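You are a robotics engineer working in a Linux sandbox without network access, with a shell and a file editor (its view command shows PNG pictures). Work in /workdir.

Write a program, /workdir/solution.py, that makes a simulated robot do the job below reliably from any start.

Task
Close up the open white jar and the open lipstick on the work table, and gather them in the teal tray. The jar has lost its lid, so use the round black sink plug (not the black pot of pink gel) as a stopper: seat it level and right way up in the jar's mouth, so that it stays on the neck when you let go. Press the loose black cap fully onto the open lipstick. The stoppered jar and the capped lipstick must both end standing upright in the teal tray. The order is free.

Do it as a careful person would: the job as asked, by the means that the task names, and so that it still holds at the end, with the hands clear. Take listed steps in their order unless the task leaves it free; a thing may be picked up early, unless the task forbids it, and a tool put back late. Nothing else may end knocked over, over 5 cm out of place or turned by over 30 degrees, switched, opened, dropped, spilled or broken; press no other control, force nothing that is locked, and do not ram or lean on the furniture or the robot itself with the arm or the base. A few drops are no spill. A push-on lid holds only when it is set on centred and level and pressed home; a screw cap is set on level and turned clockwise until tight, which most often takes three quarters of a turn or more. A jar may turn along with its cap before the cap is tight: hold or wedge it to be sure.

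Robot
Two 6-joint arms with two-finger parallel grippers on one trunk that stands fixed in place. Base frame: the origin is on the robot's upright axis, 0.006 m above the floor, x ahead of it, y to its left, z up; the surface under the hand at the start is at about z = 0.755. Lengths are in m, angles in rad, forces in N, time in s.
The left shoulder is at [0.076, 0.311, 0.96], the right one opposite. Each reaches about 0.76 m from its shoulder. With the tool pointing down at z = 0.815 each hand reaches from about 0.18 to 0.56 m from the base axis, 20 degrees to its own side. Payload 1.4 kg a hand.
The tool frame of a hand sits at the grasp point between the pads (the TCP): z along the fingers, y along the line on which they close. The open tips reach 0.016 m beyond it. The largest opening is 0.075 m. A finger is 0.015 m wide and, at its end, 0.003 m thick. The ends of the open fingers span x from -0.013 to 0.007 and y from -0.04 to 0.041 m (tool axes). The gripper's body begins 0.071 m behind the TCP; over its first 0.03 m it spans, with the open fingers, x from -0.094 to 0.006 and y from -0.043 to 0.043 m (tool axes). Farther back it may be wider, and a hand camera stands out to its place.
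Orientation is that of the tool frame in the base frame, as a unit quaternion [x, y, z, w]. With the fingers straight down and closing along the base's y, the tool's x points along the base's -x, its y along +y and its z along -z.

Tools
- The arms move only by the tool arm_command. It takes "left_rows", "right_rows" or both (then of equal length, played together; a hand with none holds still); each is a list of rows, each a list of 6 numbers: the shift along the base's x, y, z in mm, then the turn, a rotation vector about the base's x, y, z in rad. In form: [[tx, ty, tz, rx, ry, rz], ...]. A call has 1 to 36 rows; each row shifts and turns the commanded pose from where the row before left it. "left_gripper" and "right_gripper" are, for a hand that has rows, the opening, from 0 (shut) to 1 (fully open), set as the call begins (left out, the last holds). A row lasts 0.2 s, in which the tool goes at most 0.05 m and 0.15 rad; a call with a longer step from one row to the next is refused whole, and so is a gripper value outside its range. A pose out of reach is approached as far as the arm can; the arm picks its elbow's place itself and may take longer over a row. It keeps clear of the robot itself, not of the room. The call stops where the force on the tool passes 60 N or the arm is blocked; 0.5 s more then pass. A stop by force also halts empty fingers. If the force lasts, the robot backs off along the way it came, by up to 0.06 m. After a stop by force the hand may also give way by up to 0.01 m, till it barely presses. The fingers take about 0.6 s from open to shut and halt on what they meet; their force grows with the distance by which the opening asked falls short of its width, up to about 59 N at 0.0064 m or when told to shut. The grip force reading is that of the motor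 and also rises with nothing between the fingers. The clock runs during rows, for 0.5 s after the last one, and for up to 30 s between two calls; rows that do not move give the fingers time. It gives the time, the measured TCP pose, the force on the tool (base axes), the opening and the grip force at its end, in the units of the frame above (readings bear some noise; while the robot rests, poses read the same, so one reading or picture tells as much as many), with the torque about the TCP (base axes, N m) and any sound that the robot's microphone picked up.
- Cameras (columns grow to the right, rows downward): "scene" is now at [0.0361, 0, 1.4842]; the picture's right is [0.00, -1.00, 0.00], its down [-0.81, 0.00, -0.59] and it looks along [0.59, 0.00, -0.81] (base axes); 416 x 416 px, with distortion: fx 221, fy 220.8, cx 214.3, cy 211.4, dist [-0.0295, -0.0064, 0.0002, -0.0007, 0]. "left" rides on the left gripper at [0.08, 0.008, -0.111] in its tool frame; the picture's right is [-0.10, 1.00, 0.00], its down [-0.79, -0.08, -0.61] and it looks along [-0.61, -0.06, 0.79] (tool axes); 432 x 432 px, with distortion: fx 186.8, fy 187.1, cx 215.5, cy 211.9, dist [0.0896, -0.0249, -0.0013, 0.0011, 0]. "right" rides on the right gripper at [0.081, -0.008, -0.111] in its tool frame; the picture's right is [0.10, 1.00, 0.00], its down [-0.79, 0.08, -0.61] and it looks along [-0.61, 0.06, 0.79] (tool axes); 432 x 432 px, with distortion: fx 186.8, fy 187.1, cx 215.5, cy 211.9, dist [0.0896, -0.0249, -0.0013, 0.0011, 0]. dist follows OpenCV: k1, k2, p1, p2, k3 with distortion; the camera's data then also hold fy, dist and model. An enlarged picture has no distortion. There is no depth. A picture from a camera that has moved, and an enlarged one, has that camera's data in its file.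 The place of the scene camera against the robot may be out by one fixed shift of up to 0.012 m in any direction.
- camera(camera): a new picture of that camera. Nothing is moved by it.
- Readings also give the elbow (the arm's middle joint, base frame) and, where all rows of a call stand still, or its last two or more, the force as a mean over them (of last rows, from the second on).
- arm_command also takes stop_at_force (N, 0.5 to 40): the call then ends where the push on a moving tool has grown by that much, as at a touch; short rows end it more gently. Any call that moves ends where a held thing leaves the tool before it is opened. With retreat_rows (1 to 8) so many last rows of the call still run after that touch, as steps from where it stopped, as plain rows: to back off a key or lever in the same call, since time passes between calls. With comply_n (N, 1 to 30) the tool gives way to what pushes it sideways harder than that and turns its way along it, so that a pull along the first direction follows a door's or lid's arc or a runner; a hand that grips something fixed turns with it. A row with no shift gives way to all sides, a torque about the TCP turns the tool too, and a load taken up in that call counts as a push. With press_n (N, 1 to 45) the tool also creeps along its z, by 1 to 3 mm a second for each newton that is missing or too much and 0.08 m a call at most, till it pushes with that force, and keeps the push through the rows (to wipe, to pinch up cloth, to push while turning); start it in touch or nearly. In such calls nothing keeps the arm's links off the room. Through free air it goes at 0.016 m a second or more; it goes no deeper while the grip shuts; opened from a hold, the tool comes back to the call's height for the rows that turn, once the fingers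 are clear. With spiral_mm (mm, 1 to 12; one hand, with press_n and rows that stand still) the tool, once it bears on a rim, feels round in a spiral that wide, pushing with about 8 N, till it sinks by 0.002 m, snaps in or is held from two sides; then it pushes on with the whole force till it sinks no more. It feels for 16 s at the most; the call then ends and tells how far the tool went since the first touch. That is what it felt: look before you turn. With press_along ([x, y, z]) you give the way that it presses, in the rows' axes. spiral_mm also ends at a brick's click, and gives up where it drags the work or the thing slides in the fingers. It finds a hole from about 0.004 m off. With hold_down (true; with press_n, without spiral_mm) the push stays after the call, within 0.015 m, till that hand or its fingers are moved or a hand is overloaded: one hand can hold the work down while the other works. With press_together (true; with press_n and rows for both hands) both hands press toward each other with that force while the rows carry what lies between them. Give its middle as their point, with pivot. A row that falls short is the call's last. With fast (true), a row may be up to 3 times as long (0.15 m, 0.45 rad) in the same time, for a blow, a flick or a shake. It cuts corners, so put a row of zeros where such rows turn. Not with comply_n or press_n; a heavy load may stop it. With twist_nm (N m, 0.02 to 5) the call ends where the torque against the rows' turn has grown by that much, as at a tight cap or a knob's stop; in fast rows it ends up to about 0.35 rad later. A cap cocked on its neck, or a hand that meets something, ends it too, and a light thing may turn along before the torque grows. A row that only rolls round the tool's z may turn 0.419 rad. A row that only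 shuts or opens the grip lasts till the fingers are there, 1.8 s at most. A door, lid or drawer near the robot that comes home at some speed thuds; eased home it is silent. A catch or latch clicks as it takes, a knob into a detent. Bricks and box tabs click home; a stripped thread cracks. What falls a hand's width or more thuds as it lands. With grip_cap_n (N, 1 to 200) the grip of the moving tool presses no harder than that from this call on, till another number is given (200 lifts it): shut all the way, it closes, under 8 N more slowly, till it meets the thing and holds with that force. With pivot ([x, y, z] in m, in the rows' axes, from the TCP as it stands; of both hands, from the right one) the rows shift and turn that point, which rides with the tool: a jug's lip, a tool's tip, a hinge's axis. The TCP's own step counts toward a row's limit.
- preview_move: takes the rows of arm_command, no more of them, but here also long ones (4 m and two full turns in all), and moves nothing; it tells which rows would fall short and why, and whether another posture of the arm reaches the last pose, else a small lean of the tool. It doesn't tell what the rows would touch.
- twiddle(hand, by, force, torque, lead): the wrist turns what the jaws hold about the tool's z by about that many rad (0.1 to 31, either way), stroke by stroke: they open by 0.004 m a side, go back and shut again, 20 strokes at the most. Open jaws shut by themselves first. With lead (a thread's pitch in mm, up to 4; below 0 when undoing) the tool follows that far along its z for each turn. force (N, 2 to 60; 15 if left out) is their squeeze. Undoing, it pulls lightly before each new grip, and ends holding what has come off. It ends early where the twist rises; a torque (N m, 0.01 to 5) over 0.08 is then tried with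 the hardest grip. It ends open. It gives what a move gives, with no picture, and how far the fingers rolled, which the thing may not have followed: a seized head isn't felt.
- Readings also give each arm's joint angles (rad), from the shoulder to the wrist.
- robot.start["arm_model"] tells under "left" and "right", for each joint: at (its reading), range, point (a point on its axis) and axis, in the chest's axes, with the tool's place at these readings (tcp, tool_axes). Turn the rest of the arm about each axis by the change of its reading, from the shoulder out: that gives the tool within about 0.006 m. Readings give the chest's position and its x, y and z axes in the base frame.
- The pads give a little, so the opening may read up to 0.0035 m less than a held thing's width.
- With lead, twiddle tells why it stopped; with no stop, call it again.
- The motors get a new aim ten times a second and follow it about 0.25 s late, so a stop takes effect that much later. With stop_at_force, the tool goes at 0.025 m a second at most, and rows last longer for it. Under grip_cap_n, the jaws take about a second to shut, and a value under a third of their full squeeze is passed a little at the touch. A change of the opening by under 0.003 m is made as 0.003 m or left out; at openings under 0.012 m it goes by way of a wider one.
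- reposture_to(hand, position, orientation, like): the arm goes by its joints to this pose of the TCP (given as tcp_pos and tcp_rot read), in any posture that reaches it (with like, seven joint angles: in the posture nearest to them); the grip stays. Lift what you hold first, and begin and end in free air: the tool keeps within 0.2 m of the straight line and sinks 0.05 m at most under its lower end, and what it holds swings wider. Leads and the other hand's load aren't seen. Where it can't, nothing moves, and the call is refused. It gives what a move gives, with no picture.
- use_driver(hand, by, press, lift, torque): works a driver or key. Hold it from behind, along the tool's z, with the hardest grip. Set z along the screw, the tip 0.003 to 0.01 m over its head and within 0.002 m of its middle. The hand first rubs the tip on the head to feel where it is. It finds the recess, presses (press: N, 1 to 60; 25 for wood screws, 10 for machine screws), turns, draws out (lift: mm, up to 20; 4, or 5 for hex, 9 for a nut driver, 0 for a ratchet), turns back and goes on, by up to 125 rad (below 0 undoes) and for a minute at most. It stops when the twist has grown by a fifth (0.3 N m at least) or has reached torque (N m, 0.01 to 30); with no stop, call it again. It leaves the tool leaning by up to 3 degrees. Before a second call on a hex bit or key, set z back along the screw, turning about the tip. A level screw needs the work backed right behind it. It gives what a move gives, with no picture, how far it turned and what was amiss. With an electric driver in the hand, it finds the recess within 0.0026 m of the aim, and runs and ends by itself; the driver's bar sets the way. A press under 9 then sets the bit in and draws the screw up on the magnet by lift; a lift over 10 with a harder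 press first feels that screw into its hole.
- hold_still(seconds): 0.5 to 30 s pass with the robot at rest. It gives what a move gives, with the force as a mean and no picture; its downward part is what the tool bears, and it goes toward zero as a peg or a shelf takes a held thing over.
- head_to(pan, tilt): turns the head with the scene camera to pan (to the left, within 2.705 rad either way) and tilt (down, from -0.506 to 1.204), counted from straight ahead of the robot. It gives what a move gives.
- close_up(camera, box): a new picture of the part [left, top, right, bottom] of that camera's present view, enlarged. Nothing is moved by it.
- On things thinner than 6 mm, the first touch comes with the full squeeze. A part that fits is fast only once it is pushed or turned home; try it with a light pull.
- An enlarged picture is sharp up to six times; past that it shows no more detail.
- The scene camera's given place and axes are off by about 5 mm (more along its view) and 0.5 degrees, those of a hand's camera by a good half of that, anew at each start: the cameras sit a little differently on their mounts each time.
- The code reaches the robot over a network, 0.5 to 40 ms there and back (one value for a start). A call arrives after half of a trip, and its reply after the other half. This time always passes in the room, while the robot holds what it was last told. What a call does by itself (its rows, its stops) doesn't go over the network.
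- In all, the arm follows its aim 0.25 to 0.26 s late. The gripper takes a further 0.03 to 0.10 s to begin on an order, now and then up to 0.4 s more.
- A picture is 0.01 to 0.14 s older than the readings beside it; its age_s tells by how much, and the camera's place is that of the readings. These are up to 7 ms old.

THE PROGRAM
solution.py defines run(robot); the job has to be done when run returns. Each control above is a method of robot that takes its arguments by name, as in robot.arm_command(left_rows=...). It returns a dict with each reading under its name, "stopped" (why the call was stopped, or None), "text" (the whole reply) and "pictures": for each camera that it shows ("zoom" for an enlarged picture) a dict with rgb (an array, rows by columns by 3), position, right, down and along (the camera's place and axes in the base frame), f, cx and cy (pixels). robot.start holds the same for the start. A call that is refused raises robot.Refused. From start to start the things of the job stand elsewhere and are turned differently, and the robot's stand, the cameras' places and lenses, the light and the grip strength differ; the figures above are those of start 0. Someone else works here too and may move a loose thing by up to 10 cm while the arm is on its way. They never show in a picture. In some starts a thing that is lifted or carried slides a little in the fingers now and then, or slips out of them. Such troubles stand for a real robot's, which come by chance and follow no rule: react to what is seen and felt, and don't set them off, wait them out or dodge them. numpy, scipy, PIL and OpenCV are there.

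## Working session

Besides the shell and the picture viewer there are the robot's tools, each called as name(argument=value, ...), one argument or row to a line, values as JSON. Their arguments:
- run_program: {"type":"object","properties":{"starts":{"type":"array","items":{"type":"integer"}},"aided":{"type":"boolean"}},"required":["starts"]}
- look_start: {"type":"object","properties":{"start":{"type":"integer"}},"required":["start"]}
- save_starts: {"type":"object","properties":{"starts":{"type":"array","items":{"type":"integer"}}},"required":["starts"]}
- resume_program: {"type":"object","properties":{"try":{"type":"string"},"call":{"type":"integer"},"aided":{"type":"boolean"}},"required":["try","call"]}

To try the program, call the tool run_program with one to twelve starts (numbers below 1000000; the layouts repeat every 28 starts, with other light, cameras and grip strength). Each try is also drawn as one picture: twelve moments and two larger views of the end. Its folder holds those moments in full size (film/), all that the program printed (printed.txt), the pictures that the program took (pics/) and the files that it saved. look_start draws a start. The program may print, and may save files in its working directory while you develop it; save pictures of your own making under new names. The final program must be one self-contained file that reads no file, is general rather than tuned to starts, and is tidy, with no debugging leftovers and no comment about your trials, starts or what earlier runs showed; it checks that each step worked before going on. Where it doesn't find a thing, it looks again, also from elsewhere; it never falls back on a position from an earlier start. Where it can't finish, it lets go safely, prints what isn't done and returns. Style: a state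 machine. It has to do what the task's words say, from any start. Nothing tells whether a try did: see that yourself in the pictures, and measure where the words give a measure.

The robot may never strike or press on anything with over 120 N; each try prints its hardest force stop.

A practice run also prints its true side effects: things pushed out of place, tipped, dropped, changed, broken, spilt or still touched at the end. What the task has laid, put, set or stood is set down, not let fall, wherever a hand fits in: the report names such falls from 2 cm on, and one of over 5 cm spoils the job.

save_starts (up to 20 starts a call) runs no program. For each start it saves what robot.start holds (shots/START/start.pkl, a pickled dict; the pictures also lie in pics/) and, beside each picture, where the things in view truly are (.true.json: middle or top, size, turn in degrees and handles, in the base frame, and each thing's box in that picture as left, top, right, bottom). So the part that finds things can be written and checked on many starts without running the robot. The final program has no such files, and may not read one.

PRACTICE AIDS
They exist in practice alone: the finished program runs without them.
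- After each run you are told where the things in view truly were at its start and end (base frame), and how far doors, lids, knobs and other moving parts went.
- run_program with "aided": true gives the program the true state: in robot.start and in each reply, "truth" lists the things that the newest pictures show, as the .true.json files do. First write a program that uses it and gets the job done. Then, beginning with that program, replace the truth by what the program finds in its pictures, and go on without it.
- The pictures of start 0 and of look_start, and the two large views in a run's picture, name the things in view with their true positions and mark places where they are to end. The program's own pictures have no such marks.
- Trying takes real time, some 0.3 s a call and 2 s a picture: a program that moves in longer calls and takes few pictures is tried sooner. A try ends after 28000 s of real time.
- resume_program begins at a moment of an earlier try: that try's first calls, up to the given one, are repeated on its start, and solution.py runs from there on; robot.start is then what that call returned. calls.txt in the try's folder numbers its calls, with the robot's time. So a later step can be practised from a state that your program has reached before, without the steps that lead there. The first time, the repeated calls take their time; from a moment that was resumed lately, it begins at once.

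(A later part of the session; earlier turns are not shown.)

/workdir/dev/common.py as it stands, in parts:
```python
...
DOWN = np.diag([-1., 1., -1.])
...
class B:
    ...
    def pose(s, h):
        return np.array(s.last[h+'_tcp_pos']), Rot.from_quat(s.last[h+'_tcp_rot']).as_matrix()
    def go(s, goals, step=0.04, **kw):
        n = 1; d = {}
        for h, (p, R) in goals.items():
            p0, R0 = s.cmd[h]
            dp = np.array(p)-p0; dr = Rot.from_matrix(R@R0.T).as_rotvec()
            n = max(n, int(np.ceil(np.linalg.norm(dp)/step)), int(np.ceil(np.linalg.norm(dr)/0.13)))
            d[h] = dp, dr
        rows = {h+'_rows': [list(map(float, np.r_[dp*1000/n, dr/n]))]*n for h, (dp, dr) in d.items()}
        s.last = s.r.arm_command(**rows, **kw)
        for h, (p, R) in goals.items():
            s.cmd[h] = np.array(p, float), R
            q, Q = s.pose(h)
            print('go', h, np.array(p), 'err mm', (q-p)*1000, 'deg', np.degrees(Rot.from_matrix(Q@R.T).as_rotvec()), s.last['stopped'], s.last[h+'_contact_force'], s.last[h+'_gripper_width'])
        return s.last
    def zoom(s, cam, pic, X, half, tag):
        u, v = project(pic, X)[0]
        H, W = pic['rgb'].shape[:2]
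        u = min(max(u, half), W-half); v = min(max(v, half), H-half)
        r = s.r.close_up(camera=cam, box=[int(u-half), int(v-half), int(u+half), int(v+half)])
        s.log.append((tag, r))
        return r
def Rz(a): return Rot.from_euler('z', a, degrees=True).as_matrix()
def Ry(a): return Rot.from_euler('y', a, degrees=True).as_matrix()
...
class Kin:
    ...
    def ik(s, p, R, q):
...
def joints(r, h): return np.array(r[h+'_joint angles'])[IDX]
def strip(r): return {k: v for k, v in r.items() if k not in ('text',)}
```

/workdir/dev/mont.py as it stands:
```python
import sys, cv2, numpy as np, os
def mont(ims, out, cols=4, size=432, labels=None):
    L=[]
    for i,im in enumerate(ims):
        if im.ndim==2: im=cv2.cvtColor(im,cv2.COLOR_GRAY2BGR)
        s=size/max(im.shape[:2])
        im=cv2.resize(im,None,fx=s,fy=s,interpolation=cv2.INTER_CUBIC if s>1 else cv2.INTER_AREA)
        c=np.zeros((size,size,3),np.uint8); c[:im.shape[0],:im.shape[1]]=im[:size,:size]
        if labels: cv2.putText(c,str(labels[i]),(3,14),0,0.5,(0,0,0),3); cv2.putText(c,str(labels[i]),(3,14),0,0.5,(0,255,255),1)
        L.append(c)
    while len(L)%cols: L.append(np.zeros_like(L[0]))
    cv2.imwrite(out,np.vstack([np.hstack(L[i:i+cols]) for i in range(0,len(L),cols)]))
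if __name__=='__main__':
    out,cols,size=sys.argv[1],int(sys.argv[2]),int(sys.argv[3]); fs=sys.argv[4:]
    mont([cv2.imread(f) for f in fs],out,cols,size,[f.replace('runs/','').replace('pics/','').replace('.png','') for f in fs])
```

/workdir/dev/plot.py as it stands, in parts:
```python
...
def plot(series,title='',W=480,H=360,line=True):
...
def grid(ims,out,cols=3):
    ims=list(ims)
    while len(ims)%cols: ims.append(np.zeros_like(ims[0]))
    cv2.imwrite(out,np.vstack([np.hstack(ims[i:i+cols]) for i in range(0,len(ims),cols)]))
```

View /workdir/v/a.png

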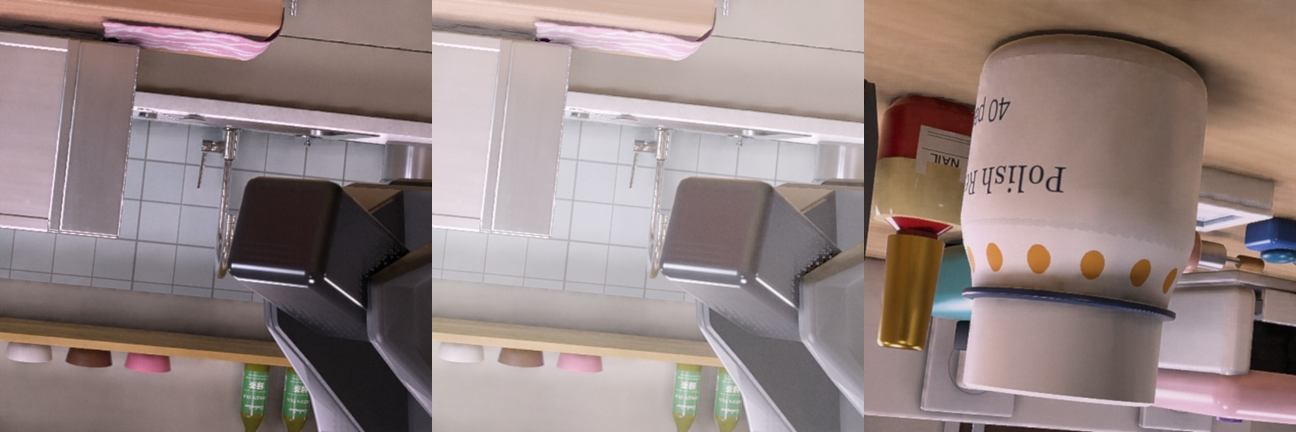

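```bash
cd /workdir && cat > dev/e6.py <<'EOF'
def run(robot):
    b = B(robot); h = 'left'; K = Kin(robot.start, h); log = []
    b.go({'right': ([0.25, -0.45, 1.0], DOWN)})
    p = np.array([0.44, 0.15, 0.93]); R = Rz(-20)@Ry(-25)@DOWN
    b.go({h: (p, R)})
    def do(tag, rows, **kw):
        r = robot.arm_command(left_rows=rows, **kw); log.append((tag, np.sum(rows, 0), strip(r)))
    for k in range(30): do('zero1', [[0]*6])
    for k in range(20): do('zero8', [[0]*6]*8)
    for k in range(30): do('down.1', [[0, 0, -0.1, 0, 0, 0]])
    for k in range(30): do('down1', [[0, 0, -1, 0, 0, 0]])
    for k in range(15): do('up2', [[0, 0, 0.5, 0, 0, 0]]*4)
    for k in range(20): do('sf', [[0, 0, -1, 0, 0, 0]], stop_at_force=30)
    for k in range(20): do('comply', [[0, 0, -1, 0, 0, 0]], comply_n=30)
    pickle.dump((strip(robot.start), p, log), open('log.pkl', 'wb'))
EOF
cat dev/common.py dev/e6.py | sed "s/^            print('go'/            0 and print('go'/" > solution.py
```

```text
(no output)
```

run_program(
  starts=[2],
  aided=true,
)

```text
start 2: the program ran to its end; ended at 158 s after 167 calls; force stops 0; side effects: none; picture: runs/008_start2/film.png
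truly, at the start (base frame, m): lipstick middle [0.36, 0.157, 0.784], turned -19.0 degrees; nail remover jar middle [0.485, -0.045, 0.791], turned -9.0 degrees; teal sorting tray top [0.35, 0.028, 0.754], turned 6.0 degrees; plug middle [0.38, -0.12, 0.764], turned -36.0 degrees; lipstick cap middle [0.416, 0.192, 0.773], turned 97.0 degrees; sorting tray middle [0.35, 0.028, 0.761], turned 6.0 degrees; settled polish bottle middle [0.603, -0.097, 0.788], turned -83.0 degrees; settled polish bottle middle [0.609, -0.147, 0.788], turned -83.0 degrees; settled polish bottle middle [0.596, -0.048, 0.788], turned -83.0 degrees; used tip bar middle [0.561, 0.16, 0.76], turned 103.0 degrees; bare tip bar middle [0.547, 0.274, 0.76], turned 97.0 degrees; badge blank middle [0.626, -0.205, 0.755], turned -83.0 degrees; used tip bar middle [0.606, 0.165, 0.76], turned 106.0 degrees; filled resin mould middle [0.595, 0.043, 0.758], turned 105.0 degrees; bare tip bar middle [0.592, 0.279, 0.76], turned 100.0 degrees; badge blank middle [0.635, -0.28, 0.755], turned -83.0 degrees
truly, at the end (base frame, m): lipstick middle [0.36, 0.157, 0.784], turned -19.0 degrees; nail remover jar middle [0.485, -0.045, 0.791], turned -9.0 degrees; teal sorting tray top [0.35, 0.028, 0.754], turned 6.0 degrees; plug middle [0.38, -0.12, 0.764], turned -36.0 degrees; lipstick cap middle [0.416, 0.192, 0.773], turned 97.0 degrees; used tip bar middle [0.561, 0.16, 0.76], turned 103.0 degrees; sorting tray middle [0.35, 0.028, 0.761], turned 6.0 degrees; used tip bar middle [0.606, 0.165, 0.76], turned 106.0 degrees; bare tip bar middle [0.547, 0.274, 0.76], turned 97.0 degrees; filled resin mould middle [0.595, 0.043, 0.758], turned 105.0 degrees; bare tip bar middle [0.592, 0.279, 0.76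], turned 100.0 degrees; settled polish bottle middle [0.596, -0.048, 0.788], turned -83.0 degrees; electric nail file middle [0.674, 0.094, 0.763], turned 99.0 degrees; gel brush middle [0.65, 0.282, 0.756], turned 101.0 degrees; painted tip bar middle [0.533, 0.388, 0.76], turned 91.0 degrees; settled polish bottle middle [0.603, -0.097, 0.788], turned -83.0 degrees
truly, parts that move: electric nail file switch slides from 0 (shut) to 12 (open) mm: 0 at the start, 0 to 0 on the way, 0 at the end
```

```bash
cd /workdir && cat > /tmp/a.py <<'EOF'
import sys,glob; sys.path.insert(0,'dev')
from common import *; from plot import *
st,p,log=pickle.load(open(sorted(glob.glob('runs/*_start2/log.pkl'))[-1],'rb'))
K=Kin(st,'left');R = Rz(-20)@Ry(-25)@DOWN
C=p+np.cumsum([l[1][:3] for l in log],0)/1000
E=(np.array([l[2]['left_tcp_pos'] for l in log])-C)*1000@Rz(-20)
Q=[]
for c,l in zip(C,log):
    q=joints(l[2],'left'); qm=K.ik(np.array(l[2]['left_tcp_pos']),Rot.from_quat(l[2]['left_tcp_rot']).as_matrix(),q)[0]
    Q.append((qm-K.ik(c,R,q)[0])*1000)
Q=np.array(Q); F=np.array([l[2]['left_contact_force'] for l in log])
n=np.arange(len(E))
grid([plot([(n,E[:,k]) for k in range(3)],'pos err radial blue tang red z green',W=1400,H=300),plot([(n,Q[:,k]) for k in range(5)],'joint err 0..4',W=1400,H=300),plot([(n,F[:,k]) for k in range(3)],'F',W=1400,H=200)],'v/a.png',1)
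EOF
python3 /tmp/a.py
```

```text
(no output)
```

View /workdir/v/a.png

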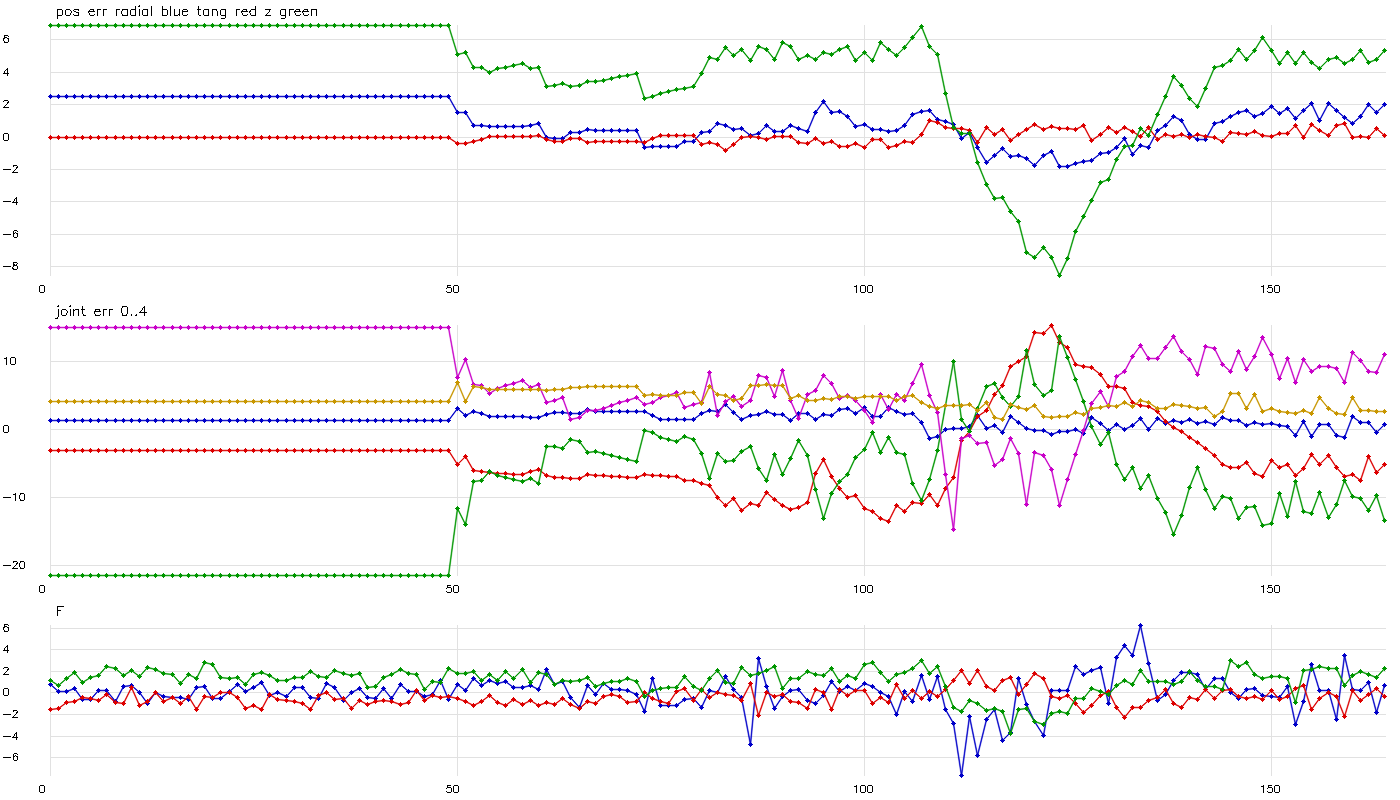

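```bash
cd /workdir && cat > dev/e7.py <<'EOF'
def run(robot):
    b = B(robot); K = {h: Kin(robot.start, h) for h in ('left', 'right')}
    PARK = {'left': ([0.22, 0.47, 1.0], DOWN), 'right': ([0.22, -0.47, 1.0], DOWN)}
    mount = {}
    for h in K:
        p, R = b.pose(h); c = robot.start['pictures'][h]
        mount[h] = R.T@(c['position']-p), R.T@np.c_[c['right'], c['down'], c['along']]
    def cam(h):
        p, R = b.pose(h); c = dict(robot.start['pictures'][h]); A = R@mount[h][1]
        c.update(position=p+R@mount[h][0], right=A[:, 0], down=A[:, 1], along=A[:, 2]); return c
    b.go(PARK)
    robot.head_to(pan=0.0, tilt=1.05)
    r = robot.camera(camera='scene'); pic = r['pictures']['scene']; b.log.append(('full', r))
    T = {t['name']: t for t in robot.start['truth']+r['truth']}
    for y in (0.22, 0, -0.22):
        r = b.zoom('scene', pic, [0.41, y, 0.77], 58, 'survey')
        T.update({t['name']: t for t in r['truth']})
    for n in ('lipstick', 'lipstick cap', 'plug', 'nail remover jar', 'sorting tray'):
        if n in T: b.zoom('scene', pic, T[n]['centre'], 34, 'scene '+n)
    state = {}
    for h, ns in (('left', ('lipstick', 'lipstick cap', 'sorting tray')), ('right', ('plug', 'nail remover jar'))):
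        for n in ns:
            if n not in T: continue
            c = np.array(T[n]['centre']); top = T[n]['foot_top_z'][1]
            az = np.degrees(np.arctan2(c[1]-K[h].point[0][1], c[0]-0.06))
            if n.startswith('lip'): az += (T[n]['yaw']-az+45) % 90-45
            p = np.array([c[0], c[1], top+(0.045 if 'tray' not in n else 0.11)]); hi = np.array([c[0], c[1], 0.905])
            for pitch in (25, 30, 35, 40, 45):
                R = Rz(az)@Ry(-pitch)@DOWN
                q, e = K[h].ik(hi, R, [0, 0.4, 1.6, 0.7, 1.57, 0])
                if e < 1e-4 and q[2] > 0.7: break
            b.go({h: (hi, R)}); b.go({h: (p, R)})
            r = b.zoom(h, cam(h), c, {'sorting tray': 120, 'nail remover jar': 65}.get(n, 50), 'hand '+n)
            r['state'] = strip(b.last); r['hand'] = h
            T.update({t['name']: t for t in r['truth']})
        b.go({h: PARK[h]})
    pickle.dump((T, [(t, strip(r)) for t, r in b.log]), open('log.pkl', 'wb'))
EOF
cat dev/common.py dev/e7.py | sed "s/^            print('go'/            0 and print('go'/" > solution.py
```

```text
(no output)
```

run_program(
  starts=[1,2,3,4,5,7,8,11,12,17,21,27],
  aided=true,
)

```text
start 1: the program ran to its end; ended at 25 s after 28 calls; force stops 0; side effects: none; picture: runs/009_start1/film.png
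truly, at the start (base frame, m): lipstick middle [0.478, 0.034, 0.788], turned 129.0 degrees; nail remover jar middle [0.481, -0.127, 0.795], turned 6.0 degrees; teal sorting tray top [0.324, -0.007, 0.758], turned -132.0 degrees; plug middle [0.304, -0.162, 0.768], turned -119.0 degrees; lipstick cap middle [0.427, 0.156, 0.777], turned 83.0 degrees; sorting tray middle [0.324, -0.007, 0.765], turned -132.0 degrees; used tip bar middle [0.56, 0.09, 0.764], turned 89.0 degrees; settled polish bottle middle [0.534, -0.219, 0.792], turned -97.0 degrees; settled polish bottle middle [0.539, -0.17, 0.792], turned -97.0 degrees; settled polish bottle middle [0.545, -0.12, 0.792], turned -97.0 degrees; bare tip bar middle [0.573, 0.204, 0.764], turned 83.0 degrees; used tip bar middle [0.604, 0.084, 0.764], turned 92.0 degrees; badge blank middle [0.537, -0.28, 0.759], turned -97.0 degrees; filled resin mould middle [0.566, -0.032, 0.762], turned 91.0 degrees; bare tip bar middle [0.618, 0.199, 0.764], turned 86.0 degrees; badge blank middle [0.528, -0.355, 0.759], turned -97.0 degrees
truly, at the end (base frame, m): lipstick middle [0.478, 0.034, 0.788], turned 129.0 degrees; nail remover jar middle [0.481, -0.127, 0.795], turned 6.0 degrees; teal sorting tray top [0.324, -0.007, 0.758], turned -132.0 degrees; plug middle [0.286, -0.225, 0.768], turned -121.0 degrees; silver ring middle [0.508, -0.529, 0.759], turned 83.0 degrees; badge blank middle [0.519, -0.429, 0.759], turned -97.0 degrees; silver bangle middle [0.499, -0.603, 0.761], turned 83.0 degrees; badge blank middle [0.528, -0.355, 0.759], turned -97.0 degrees; steel cuff middle [0.49, -0.678, 0.765], turned 83.0 degrees; lipstick cap middle [0.427, 0.156, 0.777], turned 83.0 degrees; badge blank middle [0.537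, -0.28, 0.759], turned -97.0 degrees; settled polish bottle middle [0.534, -0.219, 0.792], turned -97.0 degrees
truly, parts that move: electric nail file switch slides from 0 (shut) to 12 (open) mm: 0 at the start, 0 to 0 on the way, 0 at the end; remover tin lid turns from 0 (shut) to 105 (open) degrees: -0 at the start, -0 to -0 on the way, -0 at the end

start 2: the program ran to its end; ended at 23 s after 28 calls; force stops 0; side effects: none; picture: runs/009_start2/film.png
truly, at the start (base frame, m): lipstick middle [0.36, 0.157, 0.784], turned -19.0 degrees; nail remover jar middle [0.485, -0.045, 0.791], turned -9.0 degrees; teal sorting tray top [0.35, 0.028, 0.754], turned 6.0 degrees; plug middle [0.38, -0.12, 0.764], turned -36.0 degrees; lipstick cap middle [0.416, 0.192, 0.773], turned 97.0 degrees; sorting tray middle [0.35, 0.028, 0.761], turned 6.0 degrees; settled polish bottle middle [0.603, -0.097, 0.788], turned -83.0 degrees; settled polish bottle middle [0.609, -0.147, 0.788], turned -83.0 degrees; settled polish bottle middle [0.596, -0.048, 0.788], turned -83.0 degrees; used tip bar middle [0.561, 0.16, 0.76], turned 103.0 degrees; bare tip bar middle [0.547, 0.274, 0.76], turned 97.0 degrees; badge blank middle [0.626, -0.205, 0.755], turned -83.0 degrees; used tip bar middle [0.606, 0.165, 0.76], turned 106.0 degrees; filled resin mould middle [0.595, 0.043, 0.758], turned 105.0 degrees; bare tip bar middle [0.592, 0.279, 0.76], turned 100.0 degrees; badge blank middle [0.635, -0.28, 0.755], turned -83.0 degrees
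truly, at the end (base frame, m): lipstick middle [0.36, 0.157, 0.784], turned -19.0 degrees; nail remover jar middle [0.485, -0.045, 0.791], turned -9.0 degrees; teal sorting tray top [0.35, 0.028, 0.754], turned 6.0 degrees; plug middle [0.38, -0.12, 0.764], turned -36.0 degrees; painted tip bar middle [0.533, 0.388, 0.76], turned 91.0 degrees; lipstick cap middle [0.416, 0.192, 0.773], turned 97.0 degrees; painted tip bar middle [0.577, 0.393, 0.76], turned 94.0 degrees
truly, parts that move: electric nail file switch slides from 0 (shut) to 12 (open) mm: 0 at the start, 0 to 0 on the way, 0 at the end; remover tin lid turns from 0 (shut) to 105 (open) degrees: -0 at the start, -0 to -0 on the way, -0 at the end

start 3: the program ran to its end; ended at 25 s after 28 calls; force stops 0; side effects: none; picture: runs/009_start3/film.png
truly, at the start (base frame, m): lipstick middle [0.507, 0.194, 0.799], turned 12.0 degrees; nail remover jar middle [0.524, -0.029, 0.806], turned 176.0 degrees; teal sorting tray top [0.383, 0.082, 0.769], turned -61.0 degrees; plug middle [0.486, -0.111, 0.779], turned 3.0 degrees; lipstick cap middle [0.438, 0.231, 0.788], turned 96.0 degrees; sorting tray middle [0.383, 0.082, 0.776], turned -61.0 degrees; used tip bar middle [0.583, 0.196, 0.775], turned 102.0 degrees; bare tip bar middle [0.57, 0.311, 0.775], turned 96.0 degrees; used tip bar middle [0.628, 0.201, 0.775], turned 105.0 degrees; bare tip bar middle [0.615, 0.316, 0.775], turned 99.0 degrees; painted tip bar middle [0.557, 0.425, 0.775], turned 90.0 degrees; filled resin mould middle [0.616, 0.079, 0.773], turned 104.0 degrees; painted tip bar middle [0.602, 0.43, 0.775], turned 93.0 degrees; settled polish bottle middle [0.616, -0.011, 0.803], turned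 -84.0 degrees; settled polish bottle middle [0.622, -0.061, 0.803], turned -84.0 degrees; settled polish bottle middle [0.627, -0.111, 0.803], turned -84.0 degrees
truly, at the end (base frame, m): lipstick middle [0.507, 0.194, 0.799], turned 12.0 degrees; nail remover jar middle [0.524, -0.029, 0.806], turned 176.0 degrees; teal sorting tray top [0.383, 0.082, 0.769], turned -61.0 degrees; plug middle [0.486, -0.111, 0.779], turned 3.0 degrees; lipstick cap middle [0.438, 0.231, 0.788], turned 96.0 degrees; painted tip bar middle [0.557, 0.425, 0.775], turned 90.0 degrees; painted tip bar middle [0.602, 0.43, 0.775], turned 93.0 degrees
truly, parts that move: electric nail file switch slides from 0 (shut) to 12 (open) mm: 0 at the start, 0 to 0 on the way, 0 at the end; remover tin lid turns from 0 (shut) to 105 (open) degrees: -0 at the start, -0 to -0 on the way, -0 at the end

start 4: the program ran to its end; ended at 26 s after 28 calls; force stops 0; side effects: none; picture: runs/009_start4/film.png
truly, at the start (base frame, m): lipstick middle [0.511, 0.036, 0.789], turned -112.0 degrees; nail remover jar middle [0.467, -0.081, 0.796], turned -160.0 degrees; teal sorting tray top [0.31, -0.053, 0.76], turned -80.0 degrees; plug middle [0.434, -0.185, 0.77], turned -45.0 degrees; lipstick cap middle [0.426, 0.149, 0.778], turned 85.0 degrees; sorting tray middle [0.31, -0.053, 0.766], turned -80.0 degrees; used tip bar middle [0.561, 0.086, 0.765], turned 91.0 degrees; bare tip bar middle [0.572, 0.2, 0.765], turned 85.0 degrees; settled polish bottle middle [0.547, -0.174, 0.793], turned -95.0 degrees; settled polish bottle middle [0.551, -0.124, 0.793], turned -95.0 degrees; settled polish bottle middle [0.542, -0.224, 0.793], turned -95.0 degrees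; used tip bar middle [0.606, 0.082, 0.765], turned 94.0 degrees; filled resin mould middle [0.57, -0.036, 0.763], turned 93.0 degrees; bare tip bar middle [0.616, 0.196, 0.765], turned 88.0 degrees; badge blank middle [0.546, -0.284, 0.76], turned -95.0 degrees; painted tip bar middle [0.582, 0.315, 0.765], turned 79.0 degrees
truly, at the end (base frame, m): lipstick middle [0.511, 0.036, 0.789], turned -112.0 degrees; nail remover jar middle [0.467, -0.081, 0.796], turned -160.0 degrees; teal sorting tray top [0.31, -0.053, 0.76], turned -80.0 degrees; plug middle [0.434, -0.185, 0.77], turned -45.0 degrees; silver ring middle [0.523, -0.533, 0.76], turned 85.0 degrees; badge blank middle [0.532, -0.434, 0.76], turned -95.0 degrees; silver bangle middle [0.516, -0.608, 0.762], turned 85.0 degrees; badge blank middle [0.539, -0.359, 0.76], turned -95.0 degrees; lipstick cap middle [0.426, 0.149, 0.778], turned 85.0 degrees; steel cuff middle [0.509, -0.683, 0.766], turned 85.0 degrees; badge blank middle [0.546, -0.284, 0.76], turned -95.0 degrees
truly, parts that move: electric nail file switch slides from 0 (shut) to 12 (open) mm: 0 at the start, 0 to 0 on the way, 0 at the end; remover tin lid turns from 0 (shut) to 105 (open) degrees: -0 at the start, -0 to -0 on the way, -0 at the end

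start 5: the program ran to its end; ended at 24 s after 28 calls; force stops 0; side effects: none; picture: runs/009_start5/film.png
truly, at the start (base frame, m): lipstick middle [0.486, 0.23, 0.8], turned -11.0 degrees; nail remover jar middle [0.459, -0.088, 0.807], turned -173.0 degrees; teal sorting tray top [0.337, -0.005, 0.771], turned 62.0 degrees; plug middle [0.379, -0.26, 0.781], turned -22.0 degrees; sorting tray middle [0.337, -0.005, 0.777], turned 62.0 degrees; lipstick cap middle [0.442, 0.162, 0.789], turned 85.0 degrees; settled polish bottle middle [0.568, -0.111, 0.804], turned -95.0 degrees; settled polish bottle middle [0.563, -0.16, 0.804], turned -95.0 degrees; filled resin mould middle [0.586, -0.022, 0.774], turned 93.0 degrees; badge blank middle [0.563, -0.271, 0.771], turned -95.0 degrees; painted tip bar middle [0.598, 0.328, 0.776], turned 79.0 degrees; used tip bar middle [0.577, 0.099, 0.776], turned 91.0 degrees
truly, at the end (base frame, m): lipstick middle [0.486, 0.23, 0.8], turned -11.0 degrees; nail remover jar middle [0.459, -0.088, 0.807], turned -173.0 degrees; teal sorting tray top [0.337, -0.005, 0.771], turned 62.0 degrees; plug middle [0.379, -0.26, 0.781], turned -22.0 degrees; silver ring middle [0.54, -0.52, 0.771], turned 85.0 degrees; badge blank middle [0.55, -0.42, 0.771], turned -95.0 degrees; silver bangle middle [0.534, -0.595, 0.773], turned 85.0 degrees; badge blank middle [0.556, -0.346, 0.771], turned -95.0 degrees; steel cuff middle [0.527, -0.669, 0.777], turned 85.0 degrees; lipstick cap middle [0.442, 0.162, 0.789], turned 85.0 degrees
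truly, parts that move: electric nail file switch slides from 0 (shut) to 12 (open) mm: 0 at the start, 0 to 0 on the way, 0 at the end; remover tin lid turns from 0 (shut) to 105 (open) degrees: -0 at the start, -0 to -0 on the way, -0 at the end

start 7: the program ran to its end; ended at 24 s after 28 calls; force stops 0; side effects: none; picture: runs/009_start7/film.png
truly, at the start (base frame, m): lipstick middle [0.39, 0.167, 0.79], turned 145.0 degrees; nail remover jar middle [0.526, -0.107, 0.797], turned -90.0 degrees; teal sorting tray top [0.39, 0.007, 0.76], turned 96.0 degrees; plug middle [0.411, -0.204, 0.77], turned 16.0 degrees; sorting tray middle [0.39, 0.007, 0.767], turned 96.0 degrees; painted tip bar middle [0.556, 0.365, 0.766], turned 88.0 degrees; lipstick cap middle [0.43, 0.175, 0.779], turned 94.0 degrees; settled polish bottle middle [0.602, -0.123, 0.794], turned -86.0 degrees; settled polish bottle middle [0.606, -0.173, 0.794], turned -86.0 degrees; settled polish bottle middle [0.598, -0.073, 0.794], turned -86.0 degrees; painted tip bar middle [0.601, 0.368, 0.766], turned 91.0 degrees; bare tip bar middle [0.564, 0.25, 0.766], turned 94.0 degrees; badge blank middle [0.62, -0.232, 0.761], turned -86.0 degrees; filled resin mould middle [0.602, 0.017, 0.764], turned 102.0 degrees; badge blank middle [0.625, -0.307, 0.761], turned -86.0 degrees
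truly, at the end (base frame, m): lipstick middle [0.39, 0.167, 0.79], turned 145.0 degrees; nail remover jar middle [0.526, -0.107, 0.797], turned -90.0 degrees; teal sorting tray top [0.39, 0.007, 0.76], turned 96.0 degrees; plug middle [0.411, -0.204, 0.77], turned 16.0 degrees; lipstick cap middle [0.43, 0.175, 0.779], turned 94.0 degrees; painted tip bar middle [0.556, 0.365, 0.766], turned 88.0 degrees
truly, parts that move: electric nail file switch slides from 0 (shut) to 12 (open) mm: 0 at the start, 0 to 0 on the way, 0 at the end; remover tin lid turns from 0 (shut) to 105 (open) degrees: -0 at the start, -0 to -0 on the way, -0 at the end

start 8: the program ran to its end; ended at 23 s after 28 calls; force stops 0; side effects: none; picture: runs/009_start8/film.png
truly, at the start (base frame, m): lipstick middle [0.506, 0.049, 0.793], turned -146.0 degrees; nail remover jar middle [0.442, -0.135, 0.8], turned -35.0 degrees; teal sorting tray top [0.365, 0.027, 0.764], turned -72.0 degrees; plug middle [0.34, -0.158, 0.774], turned 179.0 degrees; sorting tray middle [0.365, 0.027, 0.77], turned -72.0 degrees; settled polish bottle middle [0.578, -0.199, 0.797], turned -95.0 degrees; settled polish bottle middle [0.583, -0.149, 0.797], turned -95.0 degrees; settled polish bottle middle [0.587, -0.1, 0.797], turned -95.0 degrees; badge blank middle [0.583, -0.26, 0.764], turned -95.0 degrees; filled resin mould middle [0.605, -0.011, 0.767], turned 93.0 degrees; lipstick cap middle [0.461, 0.173, 0.782], turned 85.0 degrees; badge blank middle [0.569, -0.409, 0.764], turned -95.0 degrees; remover tin lid middle [0.679, -0.188, 0.784], turned to -0.0 degrees (shut 0.0, open 105.0); polish remover tin middle [0.68, -0.188, 0.77], turned -95.0 degrees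; painted tip bar middle [0.617, 0.34, 0.769], turned 79.0 degrees
truly, at the end (base frame, m): lipstick middle [0.506, 0.049, 0.793], turned -146.0 degrees; nail remover jar middle [0.442, -0.135, 0.8], turned -35.0 degrees; teal sorting tray top [0.365, 0.027, 0.764], turned -72.0 degrees; plug middle [0.34, -0.158, 0.774], turned 179.0 degrees; silver ring middle [0.56, -0.509, 0.764], turned 85.0 degrees; silver bangle middle [0.554, -0.584, 0.766], turned 85.0 degrees; badge blank middle [0.569, -0.409, 0.764], turned -95.0 degrees; steel cuff middle [0.547, -0.658, 0.77], turned 85.0 degrees; badge blank middle [0.576, -0.335, 0.764], turned -95.0 degrees; lipstick cap middle [0.461, 0.173, 0.782], turned 85.0 degrees
truly, parts that move: remover tin lid turns from 0 (shut) to 105 (open) degrees: -0 at the start, -0 to -0 on the way, -0 at the end; electric nail file switch slides from 0 (shut) to 12 (open) mm: 0 at the start, 0 to 0 on the way, 0 at the end

start 11: the program ran to its end; ended at 24 s after 28 calls; force stops 0; side effects: none; picture: runs/009_start11/film.png
truly, at the start (base frame, m): lipstick middle [0.525, 0.25, 0.799], turned -62.0 degrees; nail remover jar middle [0.543, -0.112, 0.806], turned 59.0 degrees; teal sorting tray top [0.415, -0.061, 0.769], turned 76.0 degrees; plug middle [0.439, -0.195, 0.779], turned -138.0 degrees; sorting tray middle [0.415, -0.061, 0.776], turned 76.0 degrees; settled polish bottle middle [0.632, -0.171, 0.803], turned -90.0 degrees; settled polish bottle middle [0.633, -0.121, 0.803], turned -90.0 degrees; settled polish bottle middle [0.633, -0.071, 0.803], turned -90.0 degrees; lipstick cap middle [0.485, 0.19, 0.788], turned 90.0 degrees; badge blank middle [0.642, -0.231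, 0.77], turned -90.0 degrees; badge blank middle [0.641, -0.306, 0.77], turned -90.0 degrees; filled resin mould middle [0.644, 0.019, 0.773], turned 98.0 degrees; painted tip bar middle [0.627, 0.369, 0.775], turned 84.0 degrees
truly, at the end (base frame, m): lipstick middle [0.525, 0.25, 0.799], turned -62.0 degrees; nail remover jar middle [0.543, -0.112, 0.806], turned 59.0 degrees; teal sorting tray top [0.415, -0.061, 0.769], turned 76.0 degrees; plug middle [0.439, -0.195, 0.779], turned -138.0 degrees; lipstick cap middle [0.485, 0.19, 0.788], turned 90.0 degrees
truly, parts that move: electric nail file switch slides from 0 (shut) to 12 (open) mm: 0 at the start, 0 to 0 on the way, 0 at the end; remover tin lid turns from 0 (shut) to 105 (open) degrees: -0 at the start, -0 to -0 on the way, -0 at the end

start 12: the program ran to its end; ended at 24 s after 27 calls; force stops 0; side effects: none; picture: runs/009_start12/film.png
truly, at the start (base frame, m): lipstick middle [0.537, 0.161, 0.792], turned -21.0 degrees; nail remover jar middle [0.498, -0.077, 0.799], turned 65.0 degrees; teal sorting tray top [0.321, -0.028, 0.762], turned -126.0 degrees; plug middle [0.419, -0.144, 0.772], turned 103.0 degrees; sorting tray middle [0.321, -0.028, 0.769], turned -126.0 degrees; settled polish bottle middle [0.469, -0.25, 0.796], turned -130.0 degrees; settled polish bottle middle [0.501, -0.212, 0.796], turned -130.0 degrees; badge blank middle [0.437, -0.302, 0.763], turned -130.0 degrees; badge blank middle [0.389, -0.36, 0.763], turned -130.0 degrees; settled polish bottle middle [0.533, -0.174, 0.796], turned -130.0 degrees; badge blank middle [0.34, -0.417, 0.763], turned -130.0 degrees; remover tin lid middle [0.557, -0.299, 0.783],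 turned to -0.0 degrees (shut 0.0, open 105.0); polish remover tin middle [0.558, -0.3, 0.769], turned -130.0 degrees; filled resin mould middle [0.599, -0.112, 0.766], turned 58.0 degrees; silver ring middle [0.276, -0.493, 0.763], turned 50.0 degrees; electric nail file switch middle [0.652, -0.183, 0.787], slid to 0.0 (shut 0.0, open 0.012)
truly, at the end (base frame, m): lipstick middle [0.537, 0.161, 0.792], turned -21.0 degrees; nail remover jar middle [0.498, -0.077, 0.799], turned 65.0 degrees; teal sorting tray top [0.321, -0.028, 0.762], turned -126.0 degrees; plug middle [0.419, -0.144, 0.772], turned 103.0 degrees; silver ring middle [0.276, -0.493, 0.763], turned 50.0 degrees; silver bangle middle [0.227, -0.55, 0.765], turned 50.0 degrees; badge blank middle [0.34, -0.417, 0.763], turned -130.0 degrees; steel cuff middle [0.179, -0.607, 0.769], turned 50.0 degrees; cleaning sponge middle [0.297, -0.63, 0.773]; water beaker middle [0.417, -0.574, 0.809], turned -130.0 degrees; badge blank middle [0.389, -0.36, 0.763], turned -130.0 degrees; ultrasonic cleaner start button middle [0.486, -0.488, 0.8], slid to -0.0 (shut 0.0, open 0.002); badge blank middle [0.437, -0.302, 0.763], turned -130.0 degrees; mobile phone middle [0.144, -0.71, 0.763], turned -130.0 degrees; settled polish bottle middle [0.469, -0.25, 0.796], turned -130.0 degrees; charging pad middle [0.38, -0.726, 0.764], turned -130.0 degrees
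truly, parts that move: remover tin lid turns from 0 (shut) to 105 (open) degrees: -0 at the start, -0 to -0 on the way, -0 at the end; electric nail file switch slides from 0 (shut) to 12 (open) mm: 0 at the start, 0 to 0 on the way, 0 at the end; ultrasonic cleaner start button slides from 0 (shut) to 2 (open) mm: -0 at the start, -0 to -0 on the way, -0 at the end; ultrasonic cleaner lid turns from 0 (shut) to 100 (open) degrees: -0 at the start, -0 to -0 on the way, -0 at the end

start 17: the program ran to its end; ended at 23 s after 28 calls; force stops 0; side effects: none; picture: runs/009_start17/film.png
truly, at the start (base frame, m): lipstick middle [0.387, -0.001, 0.803], turned 62.0 degrees; nail remover jar middle [0.467, -0.199, 0.81], turned -128.0 degrees; teal sorting tray top [0.321, -0.113, 0.773], turned 145.0 degrees; plug middle [0.326, -0.268, 0.783], turned -170.0 degrees; sorting tray middle [0.321, -0.113, 0.78], turned 145.0 degrees; settled polish bottle middle [0.529, -0.3, 0.807], turned -97.0 degrees; settled polish bottle middle [0.534, -0.25, 0.807], turned -97.0 degrees; settled polish bottle middle [0.54, -0.201, 0.807], turned -97.0 degrees; badge blank middle [0.531, -0.361, 0.774], turned -97.0 degrees; badge blank middle [0.522, -0.435, 0.774], turned -97.0 degrees; filled resin mould middle [0.561, -0.112, 0.777], turned 91.0 degrees; remover tin lid middle [0.629, -0.292, 0.794], turned to -0.0 degrees (shut 0.0, open 105.0); badge blank middle [0.513, -0.51, 0.774], turned -97.0 degrees; painted tip bar middle [0.583, 0.237, 0.779], turned 77.0 degrees; polish remover tin middle [0.63, -0.292, 0.78], turned -97.0 degrees; lipstick cap middle [0.423, 0.075, 0.792], turned 83.0 degrees
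truly, at the end (base frame, m): lipstick middle [0.387, -0.001, 0.803], turned 62.0 degrees; nail remover jar middle [0.467, -0.199, 0.81], turned -128.0 degrees; teal sorting tray top [0.321, -0.113, 0.773], turned 145.0 degrees; plug middle [0.326, -0.268, 0.783], turned -170.0 degrees; badge blank middle [0.513, -0.51, 0.774], turned -97.0 degrees; badge blank middle [0.522, -0.435, 0.774], turned -97.0 degrees; silver ring middle [0.501, -0.609, 0.774], turned 83.0 degrees; badge blank middle [0.531, -0.361, 0.774], turned -97.0 degrees; settled polish bottle middle [0.529, -0.3, 0.807], turned -97.0 degrees; silver bangle middle [0.492, -0.683, 0.776], turned 83.0 degrees; sorting tray middle [0.321, -0.113, 0.78], turned 145.0 degrees; settled polish bottle middle [0.534, -0.25, 0.807], turned -97.0 degrees; steel cuff middle [0.483, -0.758, 0.78], turned 83.0 degrees
truly, parts that move: remover tin lid turns from 0 (shut) to 105 (open) degrees: -0 at the start, -0 to -0 on the way, -0 at the end; electric nail file switch slides from 0 (shut) to 12 (open) mm: 0 at the start, 0 to 0 on the way, 0 at the end

start 21: the program ran to its end; ended at 23 s after 28 calls; force stops 0; side effects: none; picture: runs/009_start21/film.png
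truly, at the start (base frame, m): lipstick middle [0.407, 0.295, 0.788], turned -179.0 degrees; nail remover jar middle [0.514, -0.073, 0.795], turned 160.0 degrees; teal sorting tray top [0.357, 0.102, 0.758], turned 130.0 degrees; plug middle [0.395, -0.111, 0.768], turned 129.0 degrees; lipstick cap middle [0.421, 0.242, 0.777], turned 95.0 degrees; sorting tray middle [0.357, 0.102, 0.765], turned 130.0 degrees; bare tip bar middle [0.555, 0.318, 0.764], turned 95.0 degrees; used tip bar middle [0.565, 0.203, 0.764], turned 101.0 degrees; settled polish bottle middle [0.592, -0.005, 0.792], turned -85.0 degrees; settled polish bottle middle [0.596, -0.055, 0.792], turned -85.0 degrees; settled polish bottle middle [0.6, -0.105, 0.792], turned -85.0 degrees; bare tip bar middle [0.6, 0.321, 0.764], turned 98.0 degrees; used tip bar middle [0.61, 0.207, 0.764], turned 104.0 degrees; painted tip bar middle [0.546, 0.432, 0.764], turned 89.0 degrees; filled resin mould middle [0.595, 0.085, 0.762], turned 103.0 degrees; badge blank middle [0.615, -0.164, 0.759], turned -85.0 degrees
truly, at the end (base frame, m): lipstick middle [0.407, 0.295, 0.788], turned -179.0 degrees; nail remover jar middle [0.514, -0.073, 0.795], turned 160.0 degrees; teal sorting tray top [0.357, 0.102, 0.758], turned 130.0 degrees; plug middle [0.395, -0.111, 0.768], turned 129.0 degrees; lipstick cap middle [0.421, 0.242, 0.777], turned 95.0 degrees; painted tip bar middle [0.546, 0.432, 0.764], turned 89.0 degrees; bare tip bar middle [0.555, 0.318, 0.764], turned 95.0 degrees; painted tip bar middle [0.591, 0.436, 0.764], turned 92.0 degrees
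truly, parts that move: electric nail file switch slides from 0 (shut) to 12 (open) mm: 0 at the start, 0 to 0 on the way, 0 at the end; remover tin lid turns from 0 (shut) to 105 (open) degrees: -0 at the start, -0 to -0 on the way, -0 at the end

start 27: the program ran to its end; ended at 25 s after 28 calls; force stops 0; side effects: none; picture: runs/009_start27/film.png
truly, at the start (base frame, m): lipstick middle [0.566, 0.194, 0.789], turned 87.0 degrees; nail remover jar middle [0.517, -0.052, 0.796], turned 80.0 degrees; teal sorting tray top [0.371, 0.026, 0.76], turned -90.0 degrees; plug middle [0.45, -0.26, 0.77], turned 70.0 degrees; sorting tray middle [0.371, 0.026, 0.766], turned -90.0 degrees; lipstick cap middle [0.483, 0.124, 0.778], turned 86.0 degrees; settled polish bottle middle [0.617, -0.144, 0.793], turned -94.0 degrees; settled polish bottle middle [0.614, -0.194, 0.793], turned -94.0 degrees
truly, at the end (base frame, m): lipstick middle [0.566, 0.194, 0.789], turned 87.0 degrees; nail remover jar middle [0.517, -0.052, 0.796], turned 80.0 degrees; teal sorting tray top [0.371, 0.026, 0.76], turned -90.0 degrees; plug middle [0.377, -0.26, 0.77], turned 75.0 degrees
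truly, parts that move: electric nail file switch slides from 0 (shut) to 12 (open) mm: 0 at the start, 0 to 0 on the way, 0 at the end; remover tin lid turns from 0 (shut) to 105 (open) degrees: -0 at the start, -0 to -0 on the way, -0 at the end
```

```bash
cd /workdir
python3 -c "
import sys,glob,pickle; sys.path.insert(0,'dev')
from mont import *
ims=[];lab=[]
for s in (12,27,3):
    T,L=pickle.load(open(f'runs/009_start{s}/log.pkl','rb'))
    for t,r in L:
        if t=='survey' or (t=='full'): ims.append(list(r['pictures'].values())[0]['rgb'][...,::-1].copy()); lab.append(s)
mont(ims,'v/a.png',4,400,lab)
ims=[];lab=[]
for n in ('hand lipstick','hand nail remover jar'):
  for s in (1,2,3,4,5,7,8,11,12,17,21,27):
    T,L=pickle.load(open(f'runs/009_start{s}/log.pkl','rb'))
    for t,r in L:
        if t==n: ims.append(list(r['pictures'].values())[0]['rgb'][...,::-1].copy()); lab.append(s)
mont(ims,'v/b.png',6,270,lab)
"
```

```text
(no output)
```

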